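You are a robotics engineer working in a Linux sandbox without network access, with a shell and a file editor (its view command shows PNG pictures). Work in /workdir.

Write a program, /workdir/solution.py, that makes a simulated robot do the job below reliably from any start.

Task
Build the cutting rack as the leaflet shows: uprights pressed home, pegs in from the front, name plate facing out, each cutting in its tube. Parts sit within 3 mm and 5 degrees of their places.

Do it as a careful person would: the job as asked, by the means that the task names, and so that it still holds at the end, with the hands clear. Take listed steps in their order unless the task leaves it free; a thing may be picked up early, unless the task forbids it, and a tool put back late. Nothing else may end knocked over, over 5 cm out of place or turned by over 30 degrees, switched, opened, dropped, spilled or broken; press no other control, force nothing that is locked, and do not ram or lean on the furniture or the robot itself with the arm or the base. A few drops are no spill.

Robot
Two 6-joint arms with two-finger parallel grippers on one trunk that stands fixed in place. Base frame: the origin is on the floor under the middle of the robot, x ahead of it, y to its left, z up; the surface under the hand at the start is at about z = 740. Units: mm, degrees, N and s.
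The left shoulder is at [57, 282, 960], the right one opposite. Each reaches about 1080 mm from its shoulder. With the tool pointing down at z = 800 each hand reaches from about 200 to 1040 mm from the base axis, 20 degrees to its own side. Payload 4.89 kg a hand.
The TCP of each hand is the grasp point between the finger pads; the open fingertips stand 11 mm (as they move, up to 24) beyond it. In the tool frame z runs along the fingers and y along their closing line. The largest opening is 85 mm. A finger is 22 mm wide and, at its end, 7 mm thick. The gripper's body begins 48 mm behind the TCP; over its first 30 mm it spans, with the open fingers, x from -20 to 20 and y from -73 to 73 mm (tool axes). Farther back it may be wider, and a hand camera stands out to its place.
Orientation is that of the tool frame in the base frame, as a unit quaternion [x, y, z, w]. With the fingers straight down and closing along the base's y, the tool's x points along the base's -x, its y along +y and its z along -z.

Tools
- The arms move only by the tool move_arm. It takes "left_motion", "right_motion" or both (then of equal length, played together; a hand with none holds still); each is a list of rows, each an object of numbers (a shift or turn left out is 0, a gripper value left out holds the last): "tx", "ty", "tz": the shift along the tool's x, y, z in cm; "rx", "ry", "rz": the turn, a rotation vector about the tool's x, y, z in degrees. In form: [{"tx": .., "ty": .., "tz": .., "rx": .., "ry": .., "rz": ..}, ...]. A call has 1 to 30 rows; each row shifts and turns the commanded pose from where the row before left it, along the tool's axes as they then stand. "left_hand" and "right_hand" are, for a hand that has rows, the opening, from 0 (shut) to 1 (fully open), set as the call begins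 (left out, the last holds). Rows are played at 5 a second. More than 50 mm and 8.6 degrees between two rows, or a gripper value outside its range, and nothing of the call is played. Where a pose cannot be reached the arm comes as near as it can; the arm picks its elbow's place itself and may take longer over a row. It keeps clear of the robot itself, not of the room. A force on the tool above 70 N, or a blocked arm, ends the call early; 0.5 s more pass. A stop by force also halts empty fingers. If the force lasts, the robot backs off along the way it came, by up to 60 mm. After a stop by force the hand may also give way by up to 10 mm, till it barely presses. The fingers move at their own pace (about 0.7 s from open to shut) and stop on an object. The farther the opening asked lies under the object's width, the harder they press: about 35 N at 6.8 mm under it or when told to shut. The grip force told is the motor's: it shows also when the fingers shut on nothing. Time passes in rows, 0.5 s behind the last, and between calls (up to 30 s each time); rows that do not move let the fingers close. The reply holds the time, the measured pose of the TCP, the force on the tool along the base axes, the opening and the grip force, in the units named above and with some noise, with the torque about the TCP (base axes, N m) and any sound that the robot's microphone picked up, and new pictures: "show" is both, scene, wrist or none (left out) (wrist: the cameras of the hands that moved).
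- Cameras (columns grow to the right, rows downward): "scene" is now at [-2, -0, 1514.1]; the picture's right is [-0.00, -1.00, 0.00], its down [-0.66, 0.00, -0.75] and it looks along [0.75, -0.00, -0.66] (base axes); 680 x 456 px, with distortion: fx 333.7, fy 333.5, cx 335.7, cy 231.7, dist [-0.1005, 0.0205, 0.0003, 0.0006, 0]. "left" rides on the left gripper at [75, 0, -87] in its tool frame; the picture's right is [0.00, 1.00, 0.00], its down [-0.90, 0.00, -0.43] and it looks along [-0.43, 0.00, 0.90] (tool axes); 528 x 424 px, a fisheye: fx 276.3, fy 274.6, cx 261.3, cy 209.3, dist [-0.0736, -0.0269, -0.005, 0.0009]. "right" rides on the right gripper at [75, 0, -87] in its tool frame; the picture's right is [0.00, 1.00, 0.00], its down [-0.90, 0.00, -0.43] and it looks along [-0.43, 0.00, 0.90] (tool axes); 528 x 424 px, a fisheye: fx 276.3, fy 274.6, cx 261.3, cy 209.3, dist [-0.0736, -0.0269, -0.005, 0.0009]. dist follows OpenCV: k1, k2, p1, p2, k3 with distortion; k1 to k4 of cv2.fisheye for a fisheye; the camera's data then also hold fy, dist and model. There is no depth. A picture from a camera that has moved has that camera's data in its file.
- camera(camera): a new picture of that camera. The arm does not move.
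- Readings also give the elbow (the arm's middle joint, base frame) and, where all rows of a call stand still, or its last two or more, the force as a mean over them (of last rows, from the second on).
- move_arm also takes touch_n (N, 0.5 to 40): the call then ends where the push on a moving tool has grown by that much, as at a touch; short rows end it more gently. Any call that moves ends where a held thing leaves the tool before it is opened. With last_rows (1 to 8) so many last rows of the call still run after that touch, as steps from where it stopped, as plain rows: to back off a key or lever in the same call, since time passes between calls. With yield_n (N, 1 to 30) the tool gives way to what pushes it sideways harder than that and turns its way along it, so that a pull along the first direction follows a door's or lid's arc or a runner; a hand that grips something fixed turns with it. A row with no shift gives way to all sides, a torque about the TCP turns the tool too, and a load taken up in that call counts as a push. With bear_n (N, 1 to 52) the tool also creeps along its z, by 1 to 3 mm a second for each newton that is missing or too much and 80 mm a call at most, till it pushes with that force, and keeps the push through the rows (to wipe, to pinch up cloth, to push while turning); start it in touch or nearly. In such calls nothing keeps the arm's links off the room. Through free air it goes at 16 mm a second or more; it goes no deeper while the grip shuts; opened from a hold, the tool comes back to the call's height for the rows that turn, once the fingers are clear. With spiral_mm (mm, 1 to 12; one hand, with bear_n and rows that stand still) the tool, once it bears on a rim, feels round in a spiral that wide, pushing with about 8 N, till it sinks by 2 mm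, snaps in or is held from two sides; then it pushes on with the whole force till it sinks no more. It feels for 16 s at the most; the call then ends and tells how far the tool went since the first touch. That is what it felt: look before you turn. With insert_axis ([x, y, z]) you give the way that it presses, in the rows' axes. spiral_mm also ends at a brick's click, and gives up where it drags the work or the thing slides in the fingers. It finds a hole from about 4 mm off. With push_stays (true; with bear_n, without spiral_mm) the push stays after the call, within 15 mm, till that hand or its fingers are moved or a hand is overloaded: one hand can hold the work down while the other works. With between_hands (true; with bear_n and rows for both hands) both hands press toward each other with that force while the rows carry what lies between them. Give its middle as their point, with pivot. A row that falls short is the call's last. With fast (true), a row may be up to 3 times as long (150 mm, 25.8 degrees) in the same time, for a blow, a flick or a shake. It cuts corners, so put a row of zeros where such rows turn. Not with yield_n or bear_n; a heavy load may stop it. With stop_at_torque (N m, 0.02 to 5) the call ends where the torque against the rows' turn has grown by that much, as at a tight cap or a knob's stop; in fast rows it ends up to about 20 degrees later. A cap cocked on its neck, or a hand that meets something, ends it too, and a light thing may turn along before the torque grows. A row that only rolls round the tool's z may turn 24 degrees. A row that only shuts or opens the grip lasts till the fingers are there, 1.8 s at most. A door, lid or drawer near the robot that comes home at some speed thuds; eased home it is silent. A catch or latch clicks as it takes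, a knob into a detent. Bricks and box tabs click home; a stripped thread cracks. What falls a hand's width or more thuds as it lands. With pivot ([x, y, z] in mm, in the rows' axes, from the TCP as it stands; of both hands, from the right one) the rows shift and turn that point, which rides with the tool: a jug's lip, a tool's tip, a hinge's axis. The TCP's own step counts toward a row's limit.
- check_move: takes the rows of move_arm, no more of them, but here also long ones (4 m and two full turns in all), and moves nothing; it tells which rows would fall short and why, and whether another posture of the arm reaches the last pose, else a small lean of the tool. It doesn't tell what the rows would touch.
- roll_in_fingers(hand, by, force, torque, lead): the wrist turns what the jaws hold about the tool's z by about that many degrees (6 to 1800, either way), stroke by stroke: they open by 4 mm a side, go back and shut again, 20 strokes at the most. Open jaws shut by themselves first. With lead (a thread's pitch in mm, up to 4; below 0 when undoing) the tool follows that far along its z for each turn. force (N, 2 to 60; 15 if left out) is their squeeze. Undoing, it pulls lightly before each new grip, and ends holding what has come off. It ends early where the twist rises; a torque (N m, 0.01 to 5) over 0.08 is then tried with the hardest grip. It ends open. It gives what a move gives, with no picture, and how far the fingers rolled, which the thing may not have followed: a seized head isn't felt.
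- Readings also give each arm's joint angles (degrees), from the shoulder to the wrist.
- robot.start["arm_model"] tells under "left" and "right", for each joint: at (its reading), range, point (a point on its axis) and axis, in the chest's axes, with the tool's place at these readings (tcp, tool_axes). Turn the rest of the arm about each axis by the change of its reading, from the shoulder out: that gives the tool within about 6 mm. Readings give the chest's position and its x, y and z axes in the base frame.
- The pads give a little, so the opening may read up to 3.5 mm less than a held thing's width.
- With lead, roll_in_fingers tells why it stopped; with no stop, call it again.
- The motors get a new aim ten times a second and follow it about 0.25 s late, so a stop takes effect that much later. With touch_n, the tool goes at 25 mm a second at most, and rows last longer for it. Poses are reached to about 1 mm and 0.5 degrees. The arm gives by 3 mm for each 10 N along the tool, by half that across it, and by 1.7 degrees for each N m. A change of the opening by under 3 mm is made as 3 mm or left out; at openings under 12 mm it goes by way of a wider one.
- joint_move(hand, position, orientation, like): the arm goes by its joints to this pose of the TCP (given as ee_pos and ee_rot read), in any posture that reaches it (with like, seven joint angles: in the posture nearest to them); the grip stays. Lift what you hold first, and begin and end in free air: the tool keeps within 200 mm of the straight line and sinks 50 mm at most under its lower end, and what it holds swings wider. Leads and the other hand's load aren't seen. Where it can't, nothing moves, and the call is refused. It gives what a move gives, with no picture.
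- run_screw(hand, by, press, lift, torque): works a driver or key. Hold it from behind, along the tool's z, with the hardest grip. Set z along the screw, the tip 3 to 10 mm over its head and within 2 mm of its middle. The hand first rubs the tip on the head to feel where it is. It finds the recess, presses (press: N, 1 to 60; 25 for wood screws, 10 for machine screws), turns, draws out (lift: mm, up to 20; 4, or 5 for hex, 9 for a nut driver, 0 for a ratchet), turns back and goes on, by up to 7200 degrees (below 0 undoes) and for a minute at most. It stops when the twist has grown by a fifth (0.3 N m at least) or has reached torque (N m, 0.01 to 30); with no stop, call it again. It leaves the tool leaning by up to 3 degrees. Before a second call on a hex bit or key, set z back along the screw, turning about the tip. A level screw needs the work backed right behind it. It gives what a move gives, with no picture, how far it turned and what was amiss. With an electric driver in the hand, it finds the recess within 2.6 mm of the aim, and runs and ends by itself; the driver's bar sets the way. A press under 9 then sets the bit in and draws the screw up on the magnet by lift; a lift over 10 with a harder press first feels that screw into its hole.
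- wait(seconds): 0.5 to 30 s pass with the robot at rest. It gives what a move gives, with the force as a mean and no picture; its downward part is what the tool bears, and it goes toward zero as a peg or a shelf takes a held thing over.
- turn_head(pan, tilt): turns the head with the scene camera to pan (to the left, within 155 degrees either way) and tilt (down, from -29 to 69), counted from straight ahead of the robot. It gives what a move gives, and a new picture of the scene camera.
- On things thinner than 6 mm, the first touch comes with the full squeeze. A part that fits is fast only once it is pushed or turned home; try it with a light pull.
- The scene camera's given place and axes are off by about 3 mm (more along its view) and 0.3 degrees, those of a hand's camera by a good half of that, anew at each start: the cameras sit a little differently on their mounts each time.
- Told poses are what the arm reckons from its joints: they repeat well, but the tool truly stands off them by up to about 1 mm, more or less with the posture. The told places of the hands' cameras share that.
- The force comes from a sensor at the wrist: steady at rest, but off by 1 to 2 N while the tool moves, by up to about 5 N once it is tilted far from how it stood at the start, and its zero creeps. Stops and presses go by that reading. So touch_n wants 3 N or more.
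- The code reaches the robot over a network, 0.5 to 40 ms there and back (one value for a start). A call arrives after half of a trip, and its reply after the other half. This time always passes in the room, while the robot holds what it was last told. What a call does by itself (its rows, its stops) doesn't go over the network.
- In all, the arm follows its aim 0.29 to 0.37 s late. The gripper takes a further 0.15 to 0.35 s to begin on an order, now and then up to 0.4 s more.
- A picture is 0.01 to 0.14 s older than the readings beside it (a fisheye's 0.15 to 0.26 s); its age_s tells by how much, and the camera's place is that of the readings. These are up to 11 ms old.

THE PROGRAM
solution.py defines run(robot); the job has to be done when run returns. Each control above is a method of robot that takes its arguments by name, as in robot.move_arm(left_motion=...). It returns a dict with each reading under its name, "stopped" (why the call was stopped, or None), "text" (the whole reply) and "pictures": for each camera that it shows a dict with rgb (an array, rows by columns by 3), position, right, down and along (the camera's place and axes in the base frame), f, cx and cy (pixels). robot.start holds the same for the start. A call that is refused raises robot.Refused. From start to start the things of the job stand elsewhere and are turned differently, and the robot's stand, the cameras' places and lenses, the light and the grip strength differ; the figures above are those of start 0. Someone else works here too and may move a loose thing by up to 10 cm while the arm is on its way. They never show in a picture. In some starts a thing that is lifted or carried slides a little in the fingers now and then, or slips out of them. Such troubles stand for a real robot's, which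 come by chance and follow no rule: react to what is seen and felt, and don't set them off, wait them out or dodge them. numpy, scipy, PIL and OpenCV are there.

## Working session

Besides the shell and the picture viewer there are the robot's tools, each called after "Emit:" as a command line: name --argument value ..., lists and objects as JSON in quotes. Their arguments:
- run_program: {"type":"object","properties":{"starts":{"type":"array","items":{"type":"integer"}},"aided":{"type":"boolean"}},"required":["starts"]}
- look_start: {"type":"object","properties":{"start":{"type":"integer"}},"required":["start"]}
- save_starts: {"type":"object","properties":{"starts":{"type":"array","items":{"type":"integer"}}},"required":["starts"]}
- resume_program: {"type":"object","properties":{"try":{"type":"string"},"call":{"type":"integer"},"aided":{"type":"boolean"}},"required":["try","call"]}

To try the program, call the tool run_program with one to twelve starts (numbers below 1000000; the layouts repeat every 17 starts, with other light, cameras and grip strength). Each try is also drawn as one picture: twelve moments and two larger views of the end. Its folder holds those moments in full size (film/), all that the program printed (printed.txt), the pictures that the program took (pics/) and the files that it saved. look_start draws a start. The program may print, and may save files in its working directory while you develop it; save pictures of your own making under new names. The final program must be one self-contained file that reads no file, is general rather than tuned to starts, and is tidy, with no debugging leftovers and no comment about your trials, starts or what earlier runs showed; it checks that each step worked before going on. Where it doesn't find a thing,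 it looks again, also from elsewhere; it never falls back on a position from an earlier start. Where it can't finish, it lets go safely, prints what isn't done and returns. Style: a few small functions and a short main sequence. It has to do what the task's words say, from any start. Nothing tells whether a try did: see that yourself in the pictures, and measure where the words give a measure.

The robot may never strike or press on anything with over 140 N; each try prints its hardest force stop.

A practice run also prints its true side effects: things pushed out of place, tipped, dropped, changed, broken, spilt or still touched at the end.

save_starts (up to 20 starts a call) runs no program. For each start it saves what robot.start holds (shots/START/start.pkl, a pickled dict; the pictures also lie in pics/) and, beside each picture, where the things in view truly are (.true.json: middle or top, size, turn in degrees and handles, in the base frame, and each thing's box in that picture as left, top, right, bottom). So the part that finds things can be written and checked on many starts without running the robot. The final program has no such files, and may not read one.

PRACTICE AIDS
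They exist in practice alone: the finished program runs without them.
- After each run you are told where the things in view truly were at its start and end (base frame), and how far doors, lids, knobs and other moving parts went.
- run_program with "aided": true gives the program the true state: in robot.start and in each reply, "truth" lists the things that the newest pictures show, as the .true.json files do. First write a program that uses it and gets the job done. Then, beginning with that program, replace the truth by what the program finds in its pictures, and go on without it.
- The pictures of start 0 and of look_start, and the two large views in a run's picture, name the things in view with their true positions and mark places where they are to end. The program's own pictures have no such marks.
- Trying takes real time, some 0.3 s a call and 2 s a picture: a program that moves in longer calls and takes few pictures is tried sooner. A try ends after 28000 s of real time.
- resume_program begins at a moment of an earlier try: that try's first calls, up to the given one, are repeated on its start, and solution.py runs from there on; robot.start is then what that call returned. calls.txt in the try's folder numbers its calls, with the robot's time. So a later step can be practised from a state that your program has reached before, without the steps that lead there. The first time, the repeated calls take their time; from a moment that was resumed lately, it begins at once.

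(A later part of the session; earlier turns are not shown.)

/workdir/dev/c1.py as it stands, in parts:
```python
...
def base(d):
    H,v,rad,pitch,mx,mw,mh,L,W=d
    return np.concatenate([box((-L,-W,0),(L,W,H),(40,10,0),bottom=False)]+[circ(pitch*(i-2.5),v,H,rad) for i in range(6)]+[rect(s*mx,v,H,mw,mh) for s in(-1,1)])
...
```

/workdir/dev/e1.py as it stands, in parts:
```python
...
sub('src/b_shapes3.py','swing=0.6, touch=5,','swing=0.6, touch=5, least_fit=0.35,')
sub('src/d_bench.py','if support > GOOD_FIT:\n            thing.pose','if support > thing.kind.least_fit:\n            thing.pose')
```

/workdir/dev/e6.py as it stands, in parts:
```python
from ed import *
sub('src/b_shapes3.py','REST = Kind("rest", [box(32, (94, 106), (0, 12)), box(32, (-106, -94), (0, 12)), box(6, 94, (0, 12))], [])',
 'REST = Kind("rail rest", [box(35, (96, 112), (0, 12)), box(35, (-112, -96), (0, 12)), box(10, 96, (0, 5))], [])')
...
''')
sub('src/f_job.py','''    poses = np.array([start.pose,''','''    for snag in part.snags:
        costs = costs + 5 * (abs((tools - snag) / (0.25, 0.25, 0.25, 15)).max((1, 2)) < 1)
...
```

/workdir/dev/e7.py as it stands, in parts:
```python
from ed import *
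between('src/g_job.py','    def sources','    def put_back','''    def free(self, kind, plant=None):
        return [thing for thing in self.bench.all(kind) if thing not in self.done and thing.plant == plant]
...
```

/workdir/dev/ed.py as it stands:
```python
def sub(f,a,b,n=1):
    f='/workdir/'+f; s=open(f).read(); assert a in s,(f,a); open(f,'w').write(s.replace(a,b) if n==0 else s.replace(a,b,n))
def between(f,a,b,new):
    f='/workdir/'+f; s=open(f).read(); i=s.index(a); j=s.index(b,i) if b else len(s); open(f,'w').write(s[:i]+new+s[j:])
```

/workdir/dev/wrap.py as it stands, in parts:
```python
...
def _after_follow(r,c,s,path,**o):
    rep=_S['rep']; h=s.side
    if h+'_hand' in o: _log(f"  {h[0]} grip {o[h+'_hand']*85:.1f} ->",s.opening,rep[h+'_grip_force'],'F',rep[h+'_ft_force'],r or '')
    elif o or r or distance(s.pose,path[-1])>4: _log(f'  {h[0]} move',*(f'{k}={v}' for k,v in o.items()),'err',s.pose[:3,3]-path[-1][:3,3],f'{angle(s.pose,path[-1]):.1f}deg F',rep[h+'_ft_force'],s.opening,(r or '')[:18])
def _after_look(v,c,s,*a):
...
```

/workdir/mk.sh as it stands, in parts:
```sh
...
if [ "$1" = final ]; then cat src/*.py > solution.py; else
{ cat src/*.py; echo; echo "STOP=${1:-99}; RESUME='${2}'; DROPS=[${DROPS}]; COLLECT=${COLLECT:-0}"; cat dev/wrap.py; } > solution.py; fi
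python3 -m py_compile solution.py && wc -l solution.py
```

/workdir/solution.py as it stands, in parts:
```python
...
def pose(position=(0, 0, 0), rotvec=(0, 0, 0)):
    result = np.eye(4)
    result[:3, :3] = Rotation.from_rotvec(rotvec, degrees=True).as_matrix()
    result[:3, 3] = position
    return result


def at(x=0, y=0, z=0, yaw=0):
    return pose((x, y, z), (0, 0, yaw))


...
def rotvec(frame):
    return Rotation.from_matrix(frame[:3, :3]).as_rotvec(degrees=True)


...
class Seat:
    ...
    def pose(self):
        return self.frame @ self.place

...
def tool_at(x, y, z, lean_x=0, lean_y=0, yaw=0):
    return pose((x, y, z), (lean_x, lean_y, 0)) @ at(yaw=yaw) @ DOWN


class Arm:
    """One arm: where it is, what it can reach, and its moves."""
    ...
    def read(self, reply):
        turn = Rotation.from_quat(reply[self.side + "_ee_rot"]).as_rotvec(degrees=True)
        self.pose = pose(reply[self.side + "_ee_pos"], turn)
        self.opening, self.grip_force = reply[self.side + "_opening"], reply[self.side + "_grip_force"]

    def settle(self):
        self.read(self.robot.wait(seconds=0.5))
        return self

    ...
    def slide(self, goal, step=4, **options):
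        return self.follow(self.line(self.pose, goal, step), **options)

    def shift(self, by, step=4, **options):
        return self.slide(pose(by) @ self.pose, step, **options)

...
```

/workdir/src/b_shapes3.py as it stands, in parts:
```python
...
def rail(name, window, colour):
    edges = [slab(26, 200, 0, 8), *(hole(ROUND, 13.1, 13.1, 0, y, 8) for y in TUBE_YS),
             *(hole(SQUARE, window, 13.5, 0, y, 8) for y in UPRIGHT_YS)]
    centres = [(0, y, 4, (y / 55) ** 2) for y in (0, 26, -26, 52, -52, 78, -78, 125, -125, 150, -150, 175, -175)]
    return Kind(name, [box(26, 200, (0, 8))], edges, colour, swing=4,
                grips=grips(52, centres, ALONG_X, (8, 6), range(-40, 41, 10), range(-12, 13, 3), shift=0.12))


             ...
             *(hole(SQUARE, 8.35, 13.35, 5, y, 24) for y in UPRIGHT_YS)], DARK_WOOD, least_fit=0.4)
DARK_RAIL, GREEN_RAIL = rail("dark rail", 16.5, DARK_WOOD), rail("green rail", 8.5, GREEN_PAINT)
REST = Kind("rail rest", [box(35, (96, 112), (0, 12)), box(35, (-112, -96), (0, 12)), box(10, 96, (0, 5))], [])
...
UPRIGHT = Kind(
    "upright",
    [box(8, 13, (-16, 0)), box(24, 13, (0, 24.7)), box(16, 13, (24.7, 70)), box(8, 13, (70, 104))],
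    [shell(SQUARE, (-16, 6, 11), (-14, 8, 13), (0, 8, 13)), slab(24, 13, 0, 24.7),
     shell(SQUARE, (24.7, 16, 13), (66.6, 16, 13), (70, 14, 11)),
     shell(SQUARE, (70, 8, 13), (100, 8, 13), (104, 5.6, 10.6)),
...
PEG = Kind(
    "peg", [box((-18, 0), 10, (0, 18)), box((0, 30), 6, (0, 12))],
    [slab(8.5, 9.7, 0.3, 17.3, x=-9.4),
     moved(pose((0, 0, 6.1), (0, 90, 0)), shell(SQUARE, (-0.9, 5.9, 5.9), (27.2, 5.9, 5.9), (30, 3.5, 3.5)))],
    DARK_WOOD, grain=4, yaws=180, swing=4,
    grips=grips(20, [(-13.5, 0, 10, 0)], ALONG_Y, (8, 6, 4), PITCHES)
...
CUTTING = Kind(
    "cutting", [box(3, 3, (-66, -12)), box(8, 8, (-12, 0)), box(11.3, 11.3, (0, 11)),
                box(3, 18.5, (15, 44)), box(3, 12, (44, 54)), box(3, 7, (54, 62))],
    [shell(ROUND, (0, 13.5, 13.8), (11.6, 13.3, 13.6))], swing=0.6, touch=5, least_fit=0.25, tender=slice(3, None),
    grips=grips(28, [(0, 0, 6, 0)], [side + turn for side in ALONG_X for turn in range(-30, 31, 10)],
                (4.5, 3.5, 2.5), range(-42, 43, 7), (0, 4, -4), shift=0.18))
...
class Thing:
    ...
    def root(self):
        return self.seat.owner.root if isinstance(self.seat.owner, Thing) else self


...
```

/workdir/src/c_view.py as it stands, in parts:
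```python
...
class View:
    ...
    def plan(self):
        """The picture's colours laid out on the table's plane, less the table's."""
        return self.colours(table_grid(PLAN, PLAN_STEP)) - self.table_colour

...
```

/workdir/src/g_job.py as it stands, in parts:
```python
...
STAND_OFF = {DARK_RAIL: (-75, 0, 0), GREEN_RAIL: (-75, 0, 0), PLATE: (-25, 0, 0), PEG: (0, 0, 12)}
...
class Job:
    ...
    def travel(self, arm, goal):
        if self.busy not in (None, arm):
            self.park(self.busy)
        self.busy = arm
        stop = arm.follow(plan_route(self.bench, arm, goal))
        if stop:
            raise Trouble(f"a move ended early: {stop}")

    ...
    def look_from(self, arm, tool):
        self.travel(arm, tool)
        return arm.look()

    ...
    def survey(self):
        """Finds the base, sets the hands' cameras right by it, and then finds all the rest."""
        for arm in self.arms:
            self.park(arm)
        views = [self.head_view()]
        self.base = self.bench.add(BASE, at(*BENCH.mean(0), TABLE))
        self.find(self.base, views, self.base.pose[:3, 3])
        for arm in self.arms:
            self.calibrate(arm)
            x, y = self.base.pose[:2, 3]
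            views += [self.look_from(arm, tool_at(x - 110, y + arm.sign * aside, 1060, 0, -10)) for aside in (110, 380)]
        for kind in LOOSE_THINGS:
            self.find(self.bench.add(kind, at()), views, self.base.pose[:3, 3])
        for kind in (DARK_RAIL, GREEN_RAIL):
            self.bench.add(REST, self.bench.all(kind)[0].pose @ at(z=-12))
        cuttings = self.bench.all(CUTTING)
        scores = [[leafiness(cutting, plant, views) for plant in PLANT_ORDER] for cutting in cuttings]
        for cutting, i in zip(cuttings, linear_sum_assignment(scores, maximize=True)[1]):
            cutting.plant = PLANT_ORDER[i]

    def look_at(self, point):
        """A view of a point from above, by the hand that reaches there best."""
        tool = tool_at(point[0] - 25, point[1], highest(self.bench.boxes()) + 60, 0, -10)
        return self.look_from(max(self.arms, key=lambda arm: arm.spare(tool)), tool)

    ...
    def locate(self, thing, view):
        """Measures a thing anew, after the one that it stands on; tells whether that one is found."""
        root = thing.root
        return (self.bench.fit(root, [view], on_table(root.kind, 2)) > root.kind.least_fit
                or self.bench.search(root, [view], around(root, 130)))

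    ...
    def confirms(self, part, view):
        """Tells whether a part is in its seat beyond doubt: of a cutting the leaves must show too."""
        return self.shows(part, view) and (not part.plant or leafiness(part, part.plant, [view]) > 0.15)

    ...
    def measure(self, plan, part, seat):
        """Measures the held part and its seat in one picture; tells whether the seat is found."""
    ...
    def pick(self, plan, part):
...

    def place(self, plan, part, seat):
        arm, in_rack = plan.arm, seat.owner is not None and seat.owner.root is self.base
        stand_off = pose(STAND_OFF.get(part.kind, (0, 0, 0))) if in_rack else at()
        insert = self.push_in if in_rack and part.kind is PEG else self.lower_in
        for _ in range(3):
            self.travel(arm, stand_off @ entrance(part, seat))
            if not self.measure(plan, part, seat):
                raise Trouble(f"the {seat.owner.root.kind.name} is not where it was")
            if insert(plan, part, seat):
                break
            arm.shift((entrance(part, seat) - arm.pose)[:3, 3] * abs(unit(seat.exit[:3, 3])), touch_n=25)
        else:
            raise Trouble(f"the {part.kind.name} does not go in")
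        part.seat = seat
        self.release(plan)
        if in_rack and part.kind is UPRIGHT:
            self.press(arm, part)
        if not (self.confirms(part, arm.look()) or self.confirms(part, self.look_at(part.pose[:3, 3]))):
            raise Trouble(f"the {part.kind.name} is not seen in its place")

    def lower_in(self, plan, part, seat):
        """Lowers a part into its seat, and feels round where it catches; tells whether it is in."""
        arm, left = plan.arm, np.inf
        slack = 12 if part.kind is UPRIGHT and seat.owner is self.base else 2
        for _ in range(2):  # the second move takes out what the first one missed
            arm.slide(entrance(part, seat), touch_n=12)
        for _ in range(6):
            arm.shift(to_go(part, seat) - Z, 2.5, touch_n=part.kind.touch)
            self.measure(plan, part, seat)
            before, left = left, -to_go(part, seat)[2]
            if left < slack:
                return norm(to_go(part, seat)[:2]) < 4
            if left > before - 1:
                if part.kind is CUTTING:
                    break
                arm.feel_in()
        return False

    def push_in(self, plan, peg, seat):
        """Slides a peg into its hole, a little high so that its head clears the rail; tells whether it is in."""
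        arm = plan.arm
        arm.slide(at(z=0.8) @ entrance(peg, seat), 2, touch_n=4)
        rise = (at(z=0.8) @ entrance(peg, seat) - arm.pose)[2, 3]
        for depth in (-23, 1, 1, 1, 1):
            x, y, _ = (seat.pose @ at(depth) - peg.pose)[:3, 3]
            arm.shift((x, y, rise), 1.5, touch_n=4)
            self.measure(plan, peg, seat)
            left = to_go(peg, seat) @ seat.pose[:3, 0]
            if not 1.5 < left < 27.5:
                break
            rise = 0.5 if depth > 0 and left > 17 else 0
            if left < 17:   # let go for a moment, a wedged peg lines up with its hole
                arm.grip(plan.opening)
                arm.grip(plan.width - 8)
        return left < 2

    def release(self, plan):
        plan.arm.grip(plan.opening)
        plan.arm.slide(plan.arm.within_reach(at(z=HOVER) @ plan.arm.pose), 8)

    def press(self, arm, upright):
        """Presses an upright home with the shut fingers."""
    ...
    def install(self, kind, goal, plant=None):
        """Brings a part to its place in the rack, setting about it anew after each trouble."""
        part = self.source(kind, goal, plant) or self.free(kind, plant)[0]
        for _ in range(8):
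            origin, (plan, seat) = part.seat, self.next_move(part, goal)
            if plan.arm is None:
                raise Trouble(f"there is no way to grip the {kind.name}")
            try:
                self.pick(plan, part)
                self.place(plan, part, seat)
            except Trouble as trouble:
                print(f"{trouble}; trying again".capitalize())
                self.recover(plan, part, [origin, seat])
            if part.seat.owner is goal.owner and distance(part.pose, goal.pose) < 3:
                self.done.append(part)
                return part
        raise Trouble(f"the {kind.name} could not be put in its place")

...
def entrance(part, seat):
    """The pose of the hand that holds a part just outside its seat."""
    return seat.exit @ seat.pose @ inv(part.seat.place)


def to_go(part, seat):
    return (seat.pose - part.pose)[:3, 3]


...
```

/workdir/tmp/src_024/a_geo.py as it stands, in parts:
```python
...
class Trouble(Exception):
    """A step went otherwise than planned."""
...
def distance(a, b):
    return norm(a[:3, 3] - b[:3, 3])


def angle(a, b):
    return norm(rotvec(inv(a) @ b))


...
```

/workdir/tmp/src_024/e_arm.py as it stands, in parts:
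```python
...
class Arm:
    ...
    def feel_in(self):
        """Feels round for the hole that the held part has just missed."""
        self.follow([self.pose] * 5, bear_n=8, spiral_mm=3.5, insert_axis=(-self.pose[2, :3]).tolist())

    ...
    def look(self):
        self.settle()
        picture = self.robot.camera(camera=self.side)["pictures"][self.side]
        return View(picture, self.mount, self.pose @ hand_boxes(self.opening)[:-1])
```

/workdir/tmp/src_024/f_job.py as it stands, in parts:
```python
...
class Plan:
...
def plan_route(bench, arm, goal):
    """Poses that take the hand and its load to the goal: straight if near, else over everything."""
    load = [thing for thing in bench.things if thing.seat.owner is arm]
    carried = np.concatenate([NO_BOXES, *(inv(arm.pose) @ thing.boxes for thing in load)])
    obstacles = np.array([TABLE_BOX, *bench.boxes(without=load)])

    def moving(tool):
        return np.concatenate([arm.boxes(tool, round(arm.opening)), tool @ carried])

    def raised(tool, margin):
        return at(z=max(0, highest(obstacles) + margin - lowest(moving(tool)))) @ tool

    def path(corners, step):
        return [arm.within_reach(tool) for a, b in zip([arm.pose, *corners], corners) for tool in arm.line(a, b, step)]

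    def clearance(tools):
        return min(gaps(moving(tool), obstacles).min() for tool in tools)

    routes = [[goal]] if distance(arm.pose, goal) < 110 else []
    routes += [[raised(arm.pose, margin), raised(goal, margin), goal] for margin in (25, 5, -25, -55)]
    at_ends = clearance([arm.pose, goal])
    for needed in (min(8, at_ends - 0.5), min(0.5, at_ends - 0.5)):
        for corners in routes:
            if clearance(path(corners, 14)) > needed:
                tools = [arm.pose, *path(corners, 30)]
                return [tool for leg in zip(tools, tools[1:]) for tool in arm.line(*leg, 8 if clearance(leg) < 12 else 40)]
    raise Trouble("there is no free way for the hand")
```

View /workdir/tmp/a.png

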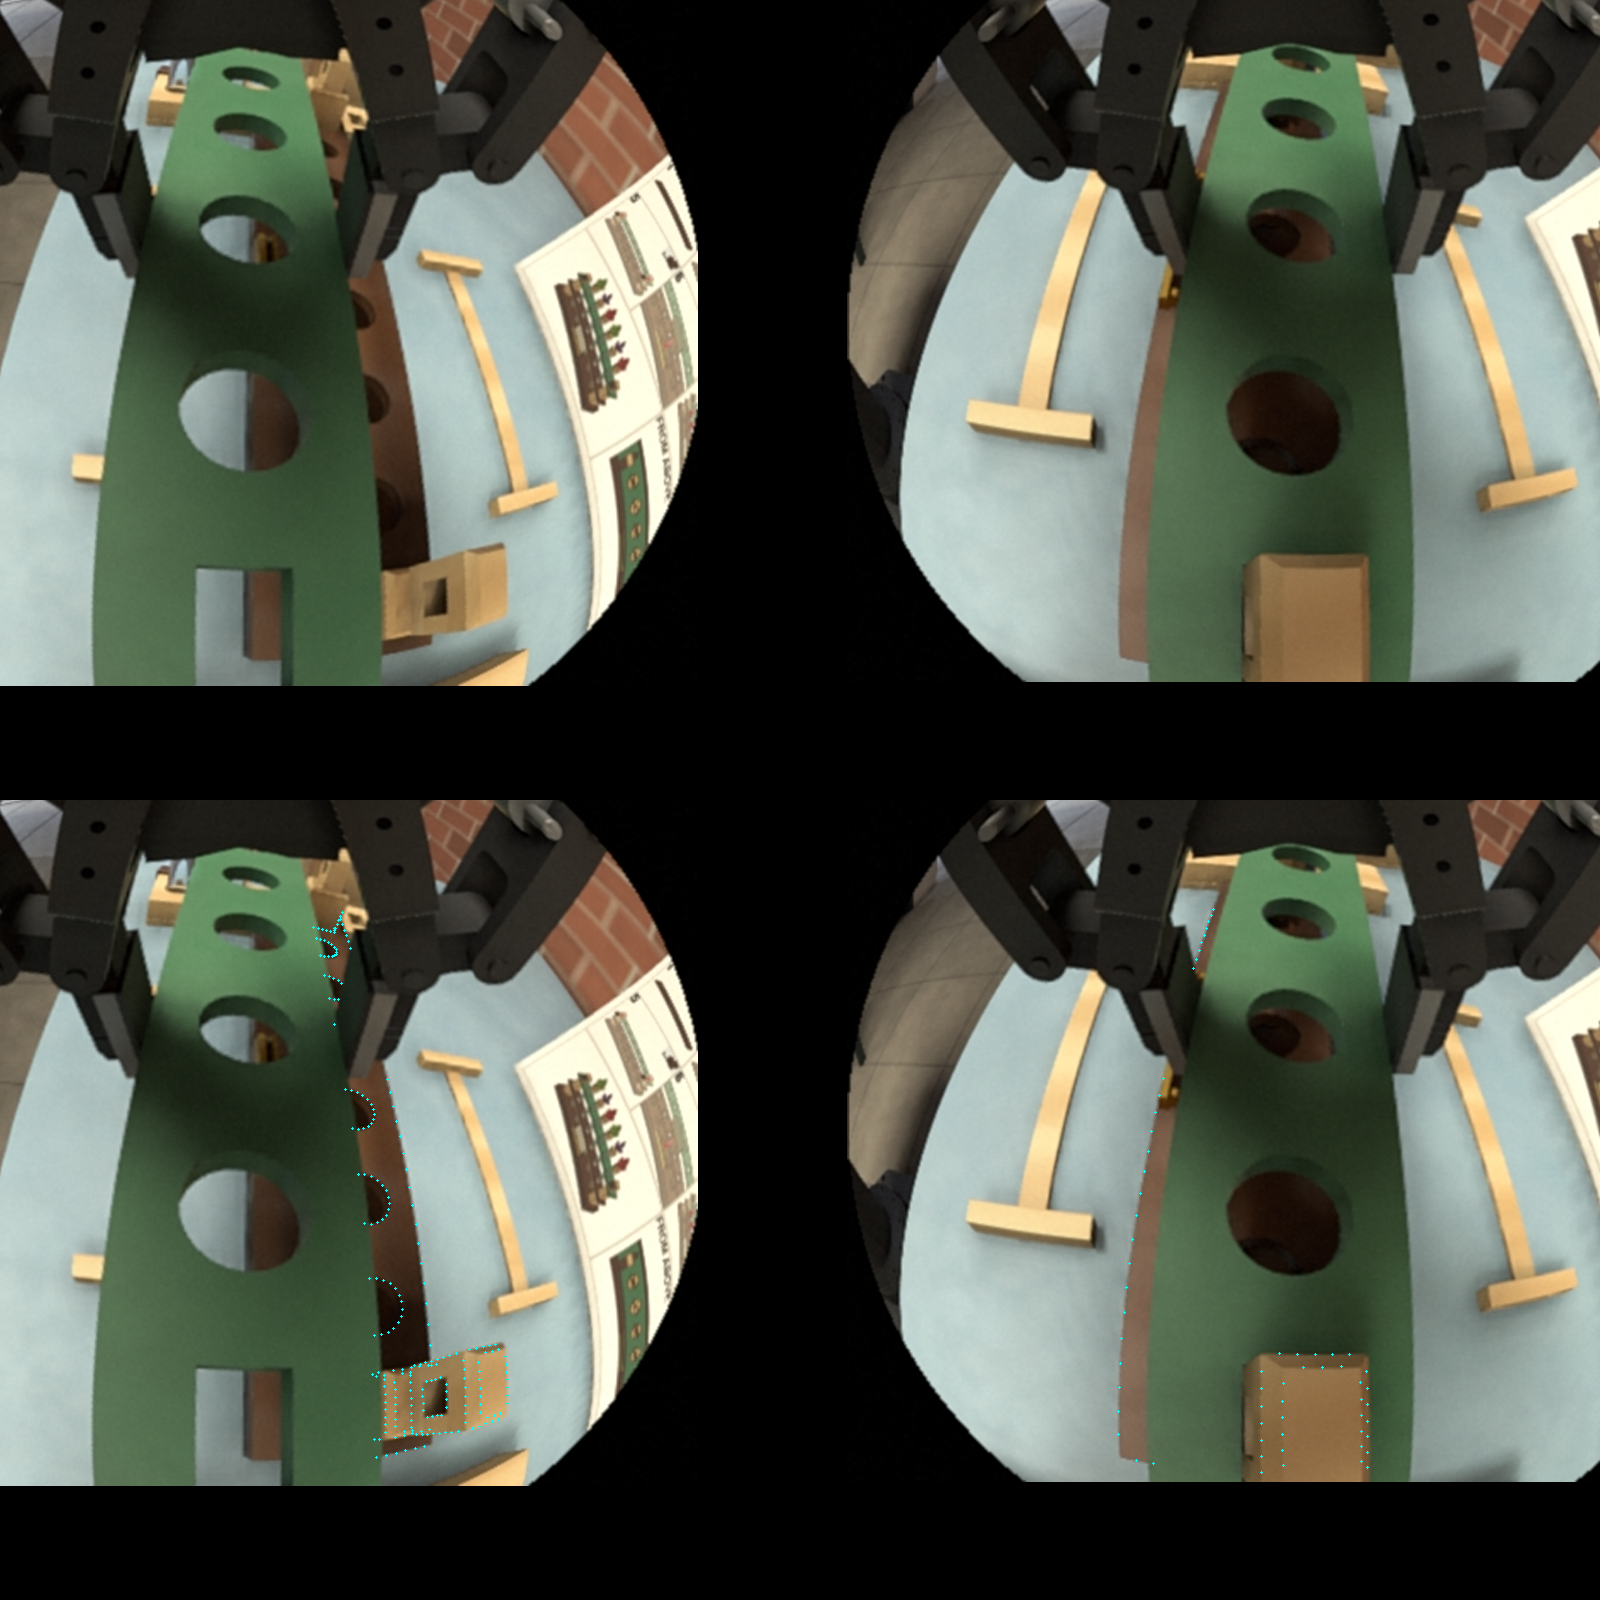

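```bash
cd /workdir/runs && grep 'base sup\|PICK' 028_start115/log.txt | sed -n '5,30p' | sed 's/d .* at/at/' | cut -c1-75 | awk '{$1=$1};1' | cut -d' ' -f2- | tr '\n' ';'; echo; for a in "023_start16 green" "021_start9 dark" "024_start25 dark"; do set -- $a; echo "#### $a"; sed -n "/PLACE $2/,/STEP/p" $1/log.txt | grep -v 'search\|!!' | awk '/HELD/{n++; if(n%3==1||n%3==0)next}1' | cut -c1-125 | head -17; done
```

```text
fit4 v25 base sup 0.93 at 837.5 9.6 -2.85;fit5 v28 base sup 1.00 at 834.0 9.4 -2.89;fit6 v31 base sup 0.86 at 837.4 9.6 -2.89;fit7 v34 base sup 0.97 at 837.3 6.0 -2.85;PICK upright [915.4 264.5 770. ] left cost 0.9 w 26 o 40 at [-0.;fit18 v63 base sup 0.83 at 835.9 7.8 -2.51;fit22 v68 base sup 0.86 at 835.8 8.0 -2.54;fit23 v78 base sup 0.74 at 835.7 7.9 -2.62;PICK upright [ 912.6 -268.2 770. ] right cost 0.9 w 26 o 40 at [;fit35 v95 base sup 1.00 at 835.3 7.8 -2.78;fit39 v100 base sup 0.97 at 835.6 8.1 -2.65;fit40 v110 base sup 0.86 at 835.9 7.7 -2.75;PICK dark rail [734.3 9.9 752. ] left cost 1.6 w 52 o 66 at [-;fit50 v127 base sup 0.76 at 835.2 8.3 -2.65;fit54 v133 base sup 0.91 at 835.5 8.3 -2.64;fit55 v137 base sup 0.77 at 835.6 8.1 -2.55;PICK green rail [978. -17.6 752. ] right cost 13.8 w 52 o 66 at;fit65 v154 base sup 0.78 at 834.7 7.7 -2.48;fit69 v159 base sup 0.98 at 835.6 8.2 -2.88;fit73 v162 base sup 0.97 at 835.7 8.3 -2.93;fit77 v166 base sup 0.95 at 835.7 8.1 -2.93;fit81 v177 base sup 0.17 at 835.7 8.1 -2.93;
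#### 023_start16 green
[146|244] PLACE green rail [762.3 -41.8 834. ]
[149|248]   fit63 v149 green rail HELD sup 0.94 d 0.2 -0.1 -0.7 / 0.02 -0.08 -0.02
[149|248]   fit65 v149 base sup 0.77 d 0.3 -0.3 0.0 / 0.00 0.00 -0.12  at 757.6 -41.7 -4.13
[150|253]   r move touch_n=12 err [ 0.6 -0.  -0.6] 0.4deg F [-0.7, 0.1, -0.9] 52.0 
[151|256]   r move touch_n=12 err [-0.4  0.2 15.9] 0.7deg F [-0.7, 2.3, -3.2] 52.0 stopped in row 15 
[153|257]   fit67 v153 green rail HELD sup 0.95 d -0.1 -0.3 -1.1 / 0.03 -3.95 -0.18
[153|257]   fit69 v153 base sup 0.00 d 0.0 0.0 0.0 / 0.00 0.00 -0.00  at 757.6 -41.7 -4.13
[154|259]   r move touch_n=12 err [-0.1  0.1 16.9] 0.2deg F [-5.4, 0.3, 0.1] 52.0 stopped in row 5 (
[156|260]   fit71 v156 green rail HELD sup 0.93 d -0.0 0.0 -0.1 / 0.03 0.04 0.01
[156|260]   fit73 v156 base sup 0.00 d 0.0 0.0 0.0 / 0.00 0.00 -0.00  at 757.6 -41.7 -4.13
[157|271]   r move bear_n=8 spiral_mm=3.5 insert_axis=[-0.0017568608618227094, -0.009846824944223058, 0.9999499754879891] err
[157|271] SPIRAL ['the right tool went since the first touch: [-1.0, -1.2, -2.9]'] ): it sank and bears again, or is held fro
[158|272]   r move touch_n=12 err [-0.7 -1.2 13.9] 0.0deg F [-1.7, 0.5, 1.0] 52.4 stopped in row 4 (
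[160|273]   fit75 v160 green rail HELD sup 0.71 d -0.5 -0.0 -1.4 / 0.01 0.02 -0.16
[160|273]   fit77 v160 base sup 0.00 d 0.0 0.0 0.0 / 0.00 0.00 -0.00  at 757.6 -41.7 -4.13
[161|275]   r move touch_n=12 err [-0.7 -0.1 14.6] 0.0deg F [-0.5, 0.8, 0.8] 52.0 stopped in row 4 (
[163|276]   fit79 v163 green rail HELD sup 0.95 d 0.0 0.0 0.2 / 0.03 -0.02 -0.16
#### 021_start9 dark
[119|209] PLACE dark rail [801.3  42.5 788.7]
[122|212]   fit41 v122 dark rail HELD sup 0.79 d 0.2 0.1 0.7 / 0.00 -1.00 -0.12
[122|212]   fit42 v122 base sup 0.91 d 0.3 0.9 0.0 / 0.00 0.00 0.19  at 796.6 43.9 -5.33
[124|220]   l move touch_n=12 err [-0.1 -0.6 25. ] 0.4deg F [0.6, -4.0, -1.6] 52.1 stopped in row 30 
[126|221]   fit45 v126 base sup 0.71 d 0.1 -0.0 0.0 / 0.00 0.00 0.07  at 796.7 43.9 -5.26
[127|224] SPIRAL ['the left tool went since the first touch: [-0.1, 0.0, -5.9]'] : it sank and bears again, or is held from t
[128|226]   l move touch_n=12 err [-0.3 -0.   2.3] 0.4deg F [-0.2, -0.4, 5.2] 52.1 
[130|228]   fit46 v130 dark rail HELD sup 0.66 d 0.0 0.2 0.0 / -0.00 0.04 0.06
[130|228]   fit48 v130 base sup 0.71 d -0.6 0.1 0.0 / 0.00 0.00 -0.11  at 796.1 43.9 -5.36
[131|230]   l grip 66.0 -> 66.1 0.1 F [0.1, -0.1, 0.4] 
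[134|233]   fit49 v134 base sup 0.81 d 0.4 -0.1 0.0 / 0.00 0.00 0.01  at 796.4 43.8 -5.36
[134|233]   fit50 v134 dark rail sup 0.82 d -0.0 0.2 0.3 / 0.01 -0.07 0.03
[134|233] === STEP 3 green rail (resume call 134) real 285
#### 024_start25 dark
[123|217] PLACE dark rail [869.1 -14.2 788.7]
[126|221]   fit48 v126 dark rail HELD sup 0.90 d 0.1 -0.2 0.3 / 0.00 0.24 -0.05
[126|221]   fit50 v126 base sup 0.75 d -0.7 -0.1 0.0 / 0.00 0.00 0.35  at 863.3 -14.1 -1.85
[127|226]   r move touch_n=12 err [ 0.7 -0.1  0.1] 0.4deg F [-0.4, -0.1, -0.8] 52.1 
[128|226]   r move touch_n=12 err [ 0.6 -0.2 -0.2] 0.5deg F [-0.6, 0.0, -0.9] 52.1 
[129|232]   r move touch_n=12 err [ 0.2  0.3 37.2] 0.9deg F [-0.2, 4.2, 1.0] 52.1 stopped in row 26 
[131|233]   fit52 v131 dark rail HELD sup 0.90 d -0.1 0.2 -0.6 / -0.00 -1.95 0.04
[131|233]   fit54 v131 base sup 0.76 d 0.4 -0.0 0.0 / 0.00 0.00 -0.08  at 863.7 -14.1 -1.94
[132|235]   r move touch_n=12 err [-0.2  0.8 38.8] 0.2deg F [-1.2, 3.2, 1.2] 52.1 stopped in row 5 (
[134|236]   fit56 v134 dark rail HELD sup 0.89 d -0.0 0.0 0.1 / 0.01 -0.12 -0.09
[134|236]   fit58 v134 base sup 0.86 d 0.7 -0.0 0.0 / 0.00 0.00 -0.33  at 864.4 -14.1 -2.27
[135|240]   r move bear_n=8 spiral_mm=3.5 insert_axis=[0.003585769651277458, 0.05365862433566377, 0.9985529000961405] err [-0
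[135|240] SPIRAL ['the right tool went since the first touch: [0.1, 0.1, -0.5]'] ): it sank and bears again, or is held from 
[136|242]   r move touch_n=12 err [-1.1  0.9 37.7] 0.3deg F [-0.5, 0.0, 0.3] 52.1 stopped in row 5 (
[138|243]   fit60 v138 dark rail HELD sup 0.88 d 0.1 -0.2 -0.1 / 0.01 -0.53 -0.08
[138|243]   fit62 v138 base sup 0.81 d 0.0 -0.0 -0.0 / 0.00 0.00 -0.07  at 864.4 -14.1 -2.34
[139|244]   r move touch_n=12 err [-0.9  1.  37.6] 0.3deg F [-0.7, 0.2, 1.1] 52.1 stopped in row 5 (
```

```bash
cd /workdir && cat src/*.py > solution.py && cat >> solution.py <<'E'

def run(robot):
    np.set_printoptions(precision=2,suppress=True,linewidth=200)
    f=open('log.txt','w')
    for side,y in (('left',30),('right',-60)):
        arm=Arm(robot,side)
        def err(tag,g): print(side,tag,(arm.pose-g)[:3,3],rotvec(arm.pose@inv(g)),file=f)
        for k in range(4):
            g=tool_at(780+25*k,y,930,0,0,90*(1 if side=='right' else -1)+k)
            arm.slide(at(-75)@g,40); err('standoff',at(-75)@g)
            for i in range(4):
                arm.slide(g,touch_n=12); err(f'slide{i}',g)
            arm.settle(); err('wait',g)
            arm.shift(-14*Z,2.5,touch_n=12); err('down14',at(z=-14)@g)
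            arm.slide(at(z=-20)@g,2.5,touch_n=12); err('down20',at(z=-20)@g)
        arm.slide(tool_at(480,arm.sign*520,1080),40)
E
sed -n 1,6p runs/028_start115/calls.txt
```

```text
1 3.6 s move_arm
2 6.3 s move_arm
3 7.4 s turn_head
4 12.5 s move_arm
5 13.5 s wait
6 13.5 s camera
```

Emit:
resume_program --try "028_start115" --call 2

```text
start 115: the program ran to its end; ended at 118 s after 66 calls; force stops 0; side effects: none; picture: runs/029_start115/film.png
truly, at the start (base frame, mm): rack base middle [835.0, 8.0, 756.0], turned -93.0 degrees; locking peg middle [725.0, 343.0, 749.0], turned -103.0 degrees; locking peg middle [739.0, 433.0, 749.0], turned -83.0 degrees; dark rail middle [734.0, 11.0, 756.0], turned -88.0 degrees; green rail middle [978.0, -16.0, 756.0], turned -88.0 degrees; rooting tube middle [730.0, 265.0, 808.0], turned -90.0 degrees; pothos cutting middle [880.0, -361.0, 812.0], turned -105.0 degrees; rooting tube middle [785.0, 265.0, 808.0], turned -90.0 degrees; inch plant cutting middle [975.0, 417.0, 812.0], turned -66.0 degrees; rooting tube middle [840.0, 265.0, 808.0], turned -90.0 degrees; coleus cutting middle [865.0, 369.0, 812.0], turned -66.0 degrees; rooting tube middle [728.0, -271.0, 808.0], turned -89.0 degrees; pothos cutting middle [996.0, -392.0, 812.0], turned -105.0 degrees; rooting tube middle [783.0, -270.0, 808.0], turned -89.0 degrees; inch plant cutting middle [920.0, 393.0, 812.0], turned -66.0 degrees; rooting tube middle [837.0, -268.0, 808.0], turned -89.0 degrees
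truly, at the end (base frame, mm): rack base middle [835.0, 8.0, 756.0], turned -93.0 degrees; locking peg middle [725.0, 343.0, 749.0], turned -103.0 degrees; locking peg middle [739.0, 433.0, 749.0], turned -83.0 degrees; dark rail middle [734.0, 11.0, 756.0], turned -88.0 degrees; green rail middle [978.0, -16.0, 756.0], turned -88.0 degrees; rooting tube middle [730.0, 265.0, 808.0], turned -90.0 degrees; pothos cutting middle [880.0, -361.0, 812.0], turned -105.0 degrees; rooting tube middle [785.0, 265.0, 808.0], turned -90.0 degrees; inch plant cutting middle [975.0, 417.0, 812.0], turned -66.0 degrees; rooting tube middle [840.0, 265.0, 808.0], turned -90.0 degrees; coleus cutting middle [865.0, 369.0, 812.0], turned -66.0 degrees; rooting tube middle [728.0, -271.0, 808.0], turned -89.0 degrees; pothos cutting middle [996.0, -392.0, 812.0], turned -105.0 degrees; rooting tube middle [783.0, -270.0, 808.0], turned -89.0 degrees; inch plant cutting middle [920.0, 393.0, 812.0], turned -66.0 degrees; rooting tube middle [837.0, -268.0, 808.0], turned -89.0 degrees
```

```bash
cd /workdir && sed -n '1,24p;41,56p' runs/029_start115/log.txt | sed 's/  */ /g'
```

```text
left standoff [ 0.2 1.1 -0.1] [0.24 0.08 0.16]
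left slide0 [-1.1 -1.8 0.6] [-0.32 0.16 0.16]
left slide1 [ 0. -0.1 0. ] [ 0.32 -0.32 -0.32]
left slide2 [-0.1 -0.2 -0.1] [-0.41 0.24 0.16]
left slide3 [-0.1 -0.2 -0.1] [ 0.08 -0.24 -0.32]
left wait [-0.1 0. -0.4] [ 0.08 -0.24 -0.32]
left down14 [-0.1 0.2 -0.2] [ 0.16 -0.32 -0.32]
left down20 [-0.2 0.2 -0.4] [-0.08 0.41 0.16]
left standoff [0.3 0. 0.3] [ 0.08 -0.24 -0.19]
left slide0 [-1. -0.5 0.3] [0.16 0. 0.21]
left slide1 [ 0.1 -0.6 0.1] [0.16 0. 0.3 ]
left slide2 [0.2 0.3 0.4] [ 0.16 0. -0.35]
left slide3 [ 0.2 0.7 -0.5] [-0.4 -0.08 -0.19]
left wait [ 0.2 0.7 -0.6] [-0.4 -0.08 -0.19]
left down14 [ 0. 0.1 -0.2] [-0.4 -0.08 -0.19]
left down20 [0.1 0.3 0.2] [0.16 0. 0.3 ]
left standoff [-0.1 0.4 -0.7] [ 0.16 0. -0.22]
left slide0 [-0.6 -0.4 -0.2] [-0.4 -0.09 -0.22]
left slide1 [-0.5 -0.4 -0.1] [0.08 0.08 0.27]
left slide2 [ 0.9 -0.2 -0.1] [0.08 0.08 0.27]
left slide3 [-0.7 1. -0.3] [ 0.08 0.08 -0.22]
left wait [-0.6 0.9 -0.1] [ 0.08 0.08 -0.22]
left down14 [-0.2 0.6 0.7] [ 0.08 0.08 -0.22]
left down20 [-0.1 -0.6 -0.4] [ 0.08 0.08 -0.22]
right standoff [1. 0.2 0.4] [-0. 0.16 0.13]
right slide0 [-0.3 -0.7 -0.1] [ 0.08 -0.08 -0.35]
right slide1 [0.2 0.5 0.2] [ 0.08 -0.08 0.13]
right slide2 [-0.4 -0.4 0. ] [ 0.08 -0.08 0.13]
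right slide3 [ 0.6 -0.5 0.2] [-0.49 0.32 0.13]
right wait [ 0.6 -0.5 0. ] [-0.49 0.32 0.13]
right down14 [ 0.6 -0.3 0.3] [-0.57 0.4 0.13]
right down20 [-0.7 0.3 0.4] [ 0.08 -0.08 -0.35]
right standoff [ 0.5 -0.8 -1.4] [ 0.08 -0.08 0.11]
right slide0 [-0.6 0.5 1.8] [0.16 0. 0.11]
right slide1 [ 0.4 0.6 -0.4] [0.16 0. 0.11]
right slide2 [-0.5 -0.8 0.7] [-0.4 -0.09 -0.54]
right slide3 [ 0.6 0. -0.2] [0.16 0. 0.27]
right wait [ 0.5 0.3 -0.4] [0.16 0. 0.27]
right down14 [ 0.3 0.1 -0.3] [0.16 0. 0.27]
right down20 [0.4 0.2 0.3] [0.16 0. 0.27]
```

```bash
cd /workdir && cat src/*.py > solution.py && cat >> solution.py <<'E'

def run(robot):
    np.set_printoptions(precision=2,suppress=True,linewidth=200)
    f=open('log.txt','w')
    arm=Arm(robot,'left'); g=tool_at(800,30,930,0,0,-90); arm.slide(g,40)
    def yaw(r): 
        arm.read(r); return rotvec(arm.pose@inv(g))[2]
    for opts in ({},dict(touch_n=12)):
        arm.slide(g,40); last=yaw(robot.wait(seconds=0.5)); out=[]
        for d in (2,.25,.25,.25,0,0,-.25,-.25,-.25,0,.1,.1,.1,.1,-.1,-.1,-.1,-.1,.5,-.5,.5,-.5,1,-1,1,-1,-2,0,.25,-.25,.25,-.25):
            r=robot.move_arm(left_motion=[dict(rz=-d)],**opts); y=yaw(r); out.append(f"{d:+.2f}>{y-last:+.2f}({r['left_joint angles'][-1]})"); last=y
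        print(opts,' '.join(out),file=f)
    arm.slide(g,40); out=[]; last=arm.pose[0,3]
    for d in (5,.5,.5,.5,0,0,-.5,-.5,-.5,0,.2,.2,.2,.2,-.2,-.2,-.2,-.2,1,-1,1,-1,2,-2,2,-2):
        v=g[:3,:3].T@(d/10*X); arm.read(robot.move_arm(left_motion=[dict(tx=float(v[0]),ty=float(v[1]))])); out.append(f"{d:+.1f}>{arm.pose[0,3]-last:+.1f}"); last=arm.pose[0,3]
    print(' '.join(out),file=f)
E
```

```text
(no output)
```

Emit:
resume_program --try "028_start115" --call 2

```text
start 115: the program ran to its end; ended at 88 s after 96 calls; force stops 0; side effects: none; picture: runs/030_start115/film.png
truly, at the start (base frame, mm): rack base middle [835.0, 8.0, 756.0], turned -93.0 degrees; locking peg middle [725.0, 343.0, 749.0], turned -103.0 degrees; locking peg middle [739.0, 433.0, 749.0], turned -83.0 degrees; dark rail middle [734.0, 11.0, 756.0], turned -88.0 degrees; green rail middle [978.0, -16.0, 756.0], turned -88.0 degrees; rooting tube middle [730.0, 265.0, 808.0], turned -90.0 degrees; pothos cutting middle [880.0, -361.0, 812.0], turned -105.0 degrees; rooting tube middle [785.0, 265.0, 808.0], turned -90.0 degrees; inch plant cutting middle [975.0, 417.0, 812.0], turned -66.0 degrees; rooting tube middle [840.0, 265.0, 808.0], turned -90.0 degrees; coleus cutting middle [865.0, 369.0, 812.0], turned -66.0 degrees; rooting tube middle [728.0, -271.0, 808.0], turned -89.0 degrees; pothos cutting middle [996.0, -392.0, 812.0], turned -105.0 degrees; rooting tube middle [783.0, -270.0, 808.0], turned -89.0 degrees; inch plant cutting middle [920.0, 393.0, 812.0], turned -66.0 degrees; rooting tube middle [837.0, -268.0, 808.0], turned -89.0 degrees
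truly, at the end (base frame, mm): rack base middle [835.0, 8.0, 756.0], turned -93.0 degrees; locking peg middle [725.0, 343.0, 749.0], turned -103.0 degrees; locking peg middle [739.0, 433.0, 749.0], turned -83.0 degrees; dark rail middle [734.0, 11.0, 756.0], turned -88.0 degrees; green rail middle [978.0, -16.0, 756.0], turned -88.0 degrees; rooting tube middle [730.0, 265.0, 808.0], turned -90.0 degrees; pothos cutting middle [880.0, -361.0, 812.0], turned -105.0 degrees; rooting tube middle [785.0, 265.0, 808.0], turned -90.0 degrees; inch plant cutting middle [975.0, 417.0, 812.0], turned -66.0 degrees; rooting tube middle [840.0, 265.0, 808.0], turned -90.0 degrees; coleus cutting middle [865.0, 369.0, 812.0], turned -66.0 degrees; rooting tube middle [728.0, -271.0, 808.0], turned -89.0 degrees; pothos cutting middle [996.0, -392.0, 812.0], turned -105.0 degrees; rooting tube middle [783.0, -270.0, 808.0], turned -89.0 degrees; inch plant cutting middle [920.0, 393.0, 812.0], turned -66.0 degrees; rooting tube middle [837.0, -268.0, 808.0], turned -89.0 degrees
```

```bash
cd /workdir && cat runs/030_start115/log.txt
```

```text
{} +2.00>+2.27(-69.6) +0.25>+0.00(-69.6) +0.25>+0.49(-69.1) +0.25>+0.00(-69.1) +0.00>+0.00(-69.1) +0.00>+0.00(-69.1) -0.25>+0.00(-69.1) -0.25>+0.00(-69.1) -0.25>-0.49(-69.6) +0.00>+0.00(-69.6) +0.10>+0.00(-69.6) +0.10>+0.00(-69.6) +0.10>+0.00(-69.6) +0.10>+0.49(-69.1) -0.10>+0.00(-69.1) -0.10>+0.00(-69.1) -0.10>-0.49(-69.6) -0.10>+0.00(-69.6) +0.50>+0.49(-69.1) -0.50>-0.49(-69.6) +0.50>+0.49(-69.1) -0.50>-0.49(-69.6) +1.00>+0.97(-68.6) -1.00>-0.97(-69.6) +1.00>+0.97(-68.6) -1.00>-0.97(-69.6) -2.00>-2.27(-71.8) +0.00>+0.00(-71.7) +0.25>+0.49(-71.2) -0.25>-0.49(-71.7) +0.25>+0.49(-71.2) -0.25>-0.49(-71.7)
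{'touch_n': 12} +2.00>+2.27(-69.1) +0.25>+0.00(-69.1) +0.25>+0.49(-68.6) +0.25>+0.00(-68.6) +0.00>+0.00(-68.6) +0.00>+0.00(-68.6) -0.25>+0.00(-68.6) -0.25>-0.49(-69.1) -0.25>+0.00(-69.1) +0.00>+0.00(-69.1) +0.10>+0.00(-69.1) +0.10>+0.00(-69.1) +0.10>+0.00(-69.1) +0.10>+0.00(-69.1) -0.10>+0.00(-69.1) -0.10>+0.00(-69.1) -0.10>+0.00(-69.1) -0.10>+0.00(-69.1) +0.50>+0.49(-68.6) -0.50>-0.49(-69.1) +0.50>+0.49(-68.6) -0.50>-0.49(-69.1) +1.00>+0.89(-68.2) -1.00>-1.06(-69.2) +1.00>+1.06(-68.2) -1.00>-1.06(-69.2) -2.00>-1.94(-71.2) +0.00>-0.00(-71.2) +0.25>+0.00(-71.2) -0.25>+0.00(-71.2) +0.25>+0.00(-71.2) -0.25>+0.00(-71.2)
+5.0>+4.3 +0.5>+0.7 +0.5>+0.1 +0.5>+1.1 +0.0>+0.0 +0.0>+0.0 -0.5>+0.0 -0.5>-1.2 -0.5>+0.0 +0.0>+0.0 +0.2>+0.0 +0.2>+0.0 +0.2>+0.0 +0.2>+0.0 -0.2>+0.0 -0.2>+0.0 -0.2>+0.0 -0.2>+0.0 +1.0>+0.0 -1.0>+0.0 +1.0>+0.0 -1.0>+0.0 +2.0>+1.1 -2.0>-1.6 +2.0>+1.8 -2.0>-1.9
```

```bash
cd /workdir/dev && python3 - <<'E'
from ed import *
between('src/g_job.py','    def place(self','    def push_in','''    def place(self, plan, part, seat):
        arm, in_rack = plan.arm, seat.owner is not None and seat.owner.root is self.base
        stand_off = pose(STAND_OFF.get(part.kind, (0, 0, 0))) if in_rack else at()
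        insert = self.push_in if in_rack and part.kind is PEG else self.lower_in
        for _ in range(3):
            self.travel(arm, stand_off @ entrance(part, seat))
            known, is_in = self.base.pose, False
            if not self.measure(plan, part, seat):
                raise Trouble(f"the {seat.owner.root.kind.name} is not where it was")
            if part.kind in RAILS and distance(known, self.base.pose) < 2.5 and angle(known, self.base.pose) < 1:
                self.base.pose = known  # a held rail hides too much of the rack for a fine measure
            arm.slide(stand_off @ entrance(part, seat), touch_n=12)
            try:
                is_in = insert(plan, part, seat)
            finally:
                if not is_in:
                    arm.slide(seat.exit @ arm.pose, touch_n=25)
            if is_in:
                break
        else:
            raise Trouble(f"the {part.kind.name} does not go in")
        part.seat = seat
        self.release(plan)
        if in_rack and part.kind is UPRIGHT:
            self.press(arm, part)
        if not (self.confirms(part, arm.look()) or self.confirms(part, self.look_at(part.pose[:3, 3]))):
            raise Trouble(f"the {part.kind.name} is not seen in its place")

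    def lower_in(self, plan, part, seat):
        """Lowers a part into its seat, and feels round where it catches; tells whether it is in."""
        arm, left = plan.arm, np.inf
        slack = 12 if part.kind is UPRIGHT and seat.owner is self.base else 2
        for allowed in np.geomspace(0.5, 2, 10):    # the joints stick and slip, so each move misses a little
            if abs(seat.exit @ seat.pose @ part.kind.boxes - part.boxes)[:, :2].sum(2).max() < allowed:
                break
            arm.slide(entrance(part, seat), touch_n=12)
        for _ in range(6):
            arm.shift(to_go(part, seat) - Z, 2.5, touch_n=part.kind.touch)
            self.measure(plan, part, seat)
            before, left = left, -to_go(part, seat)[2]
            if left < slack:
                return norm(to_go(part, seat)[:2]) < 4 and angle(part.pose, seat.pose) < 10
            if part.kind in RAILS and angle(part.pose, seat.pose) > 1.2:
                break
            if left > before - 1:
                if part.kind in (CUTTING, *RAILS):
                    break
                arm.feel_in()
        return False

''')
sub('src/g_job.py',''' and angle(part.pose, seat.pose) < 10''','')
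sub('src/g_job.py','''            try:
                self.pick(plan, part)
''','''            try:
                if kind in RAILS and seat is goal:
                    self.locate(self.base, self.look_from(plan.arm, goal.exit @ goal.pose @ plan.tool))
                self.pick(plan, part)
''')
sub('src/b_shapes3.py','DARK_RAIL, GREEN_RAIL = rail(','RAILS = DARK_RAIL, GREEN_RAIL = rail(')
sub('src/b_shapes3.py','(y / 55) ** 2) for y in (0, 26, -26, 52, -52, 78, -78, 125, -125, 150, -150, 175, -175)]','(y / 38) ** 2) for y in range(-156, 157, 26)]')
sub('src/d_bench.py','kind in (DARK_RAIL, GREEN_RAIL)','kind in RAILS')
sub('src/g_job.py','for kind in (DARK_RAIL, GREEN_RAIL):','for kind in RAILS:')
sub('src/f_job.py','''    routes = [[goal]] if distance(arm.pose, goal) < 110 else []
    routes += [[raised(arm.pose, margin), raised(goal, margin), goal] for margin in (25, 5, -25, -55)]
    at_ends = clearance([arm.pose, goal])
''','''    at_ends = clearance([arm.pose, goal])
    routes = [[goal]] if distance(arm.pose, goal) < 110 and at_ends > 0 else []
    routes += [[raised(arm.pose, margin), raised(goal, margin), goal] for margin in (25, 5, -25, -55)]
''')
sub('dev/wrap.py',"""f'{angle(s.pose,path[-1]):.1f}deg F',rep[h+'_ft_force'],""","""f'{rotvec(s.pose@inv(path[-1]))[2]:.2f}yaw F',rep[h+'_ft_force'],'T%.2f'%rep[h+'_torque'][2],""")
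E
export OMP_NUM_THREADS=1 OPENBLAS_NUM_THREADS=1; (ONLY=green python3 t2.py 0 1 2 3 4 5 6 7 8 | sed 's/^\([0-9]*\).*\(d[LR][0-9]* g.*\]\) .*/\1 \2/' > ../tmp/o1 &  ONLY=green python3 t2.py 9 10 11 12 13 14 15 16 | sed 's/^\([0-9]*\).*\(d[LR][0-9]* g.*\]\) .*/\1 \2/' > ../tmp/o2; wait); cat ../tmp/o1 ../tmp/o2 | sed 's/  */ /g'
```

```text
Traceback (most recent call last):
  File "src", line 665, in follow
AttributeError: type object 'R' has no attribute 'move_arm'

During handling of the above exception, another exception occurred:

Traceback (most recent call last):
  File "/workdir/dev/t2.py", line 17, in <module>
    try: j.build()
         ~~~~~~~^^
  File "src", line 1132, in build
  File "src", line 1112, in install
  File "src", line 821, in look_from
  File "src", line 812, in travel
  File "src", line 666, in follow
AttributeError: type object 'R' has no attribute 'Refused'
Traceback (most recent call last):
  File "src", line 665, in follow
AttributeError: type object 'R' has no attribute 'move_arm'

During handling of the above exception, another exception occurred:

Traceback (most recent call last):
  File "/workdir/dev/t2.py", line 17, in <module>
    try: j.build()
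         ~~~~~~~^^
  File "src", line 1132, in build
  File "src", line 1112, in install
  File "src", line 821, in look_from
  File "src", line 812, in travel
  File "src", line 666, in follow
AttributeError: type object 'R' has no attribute 'Refused'
```

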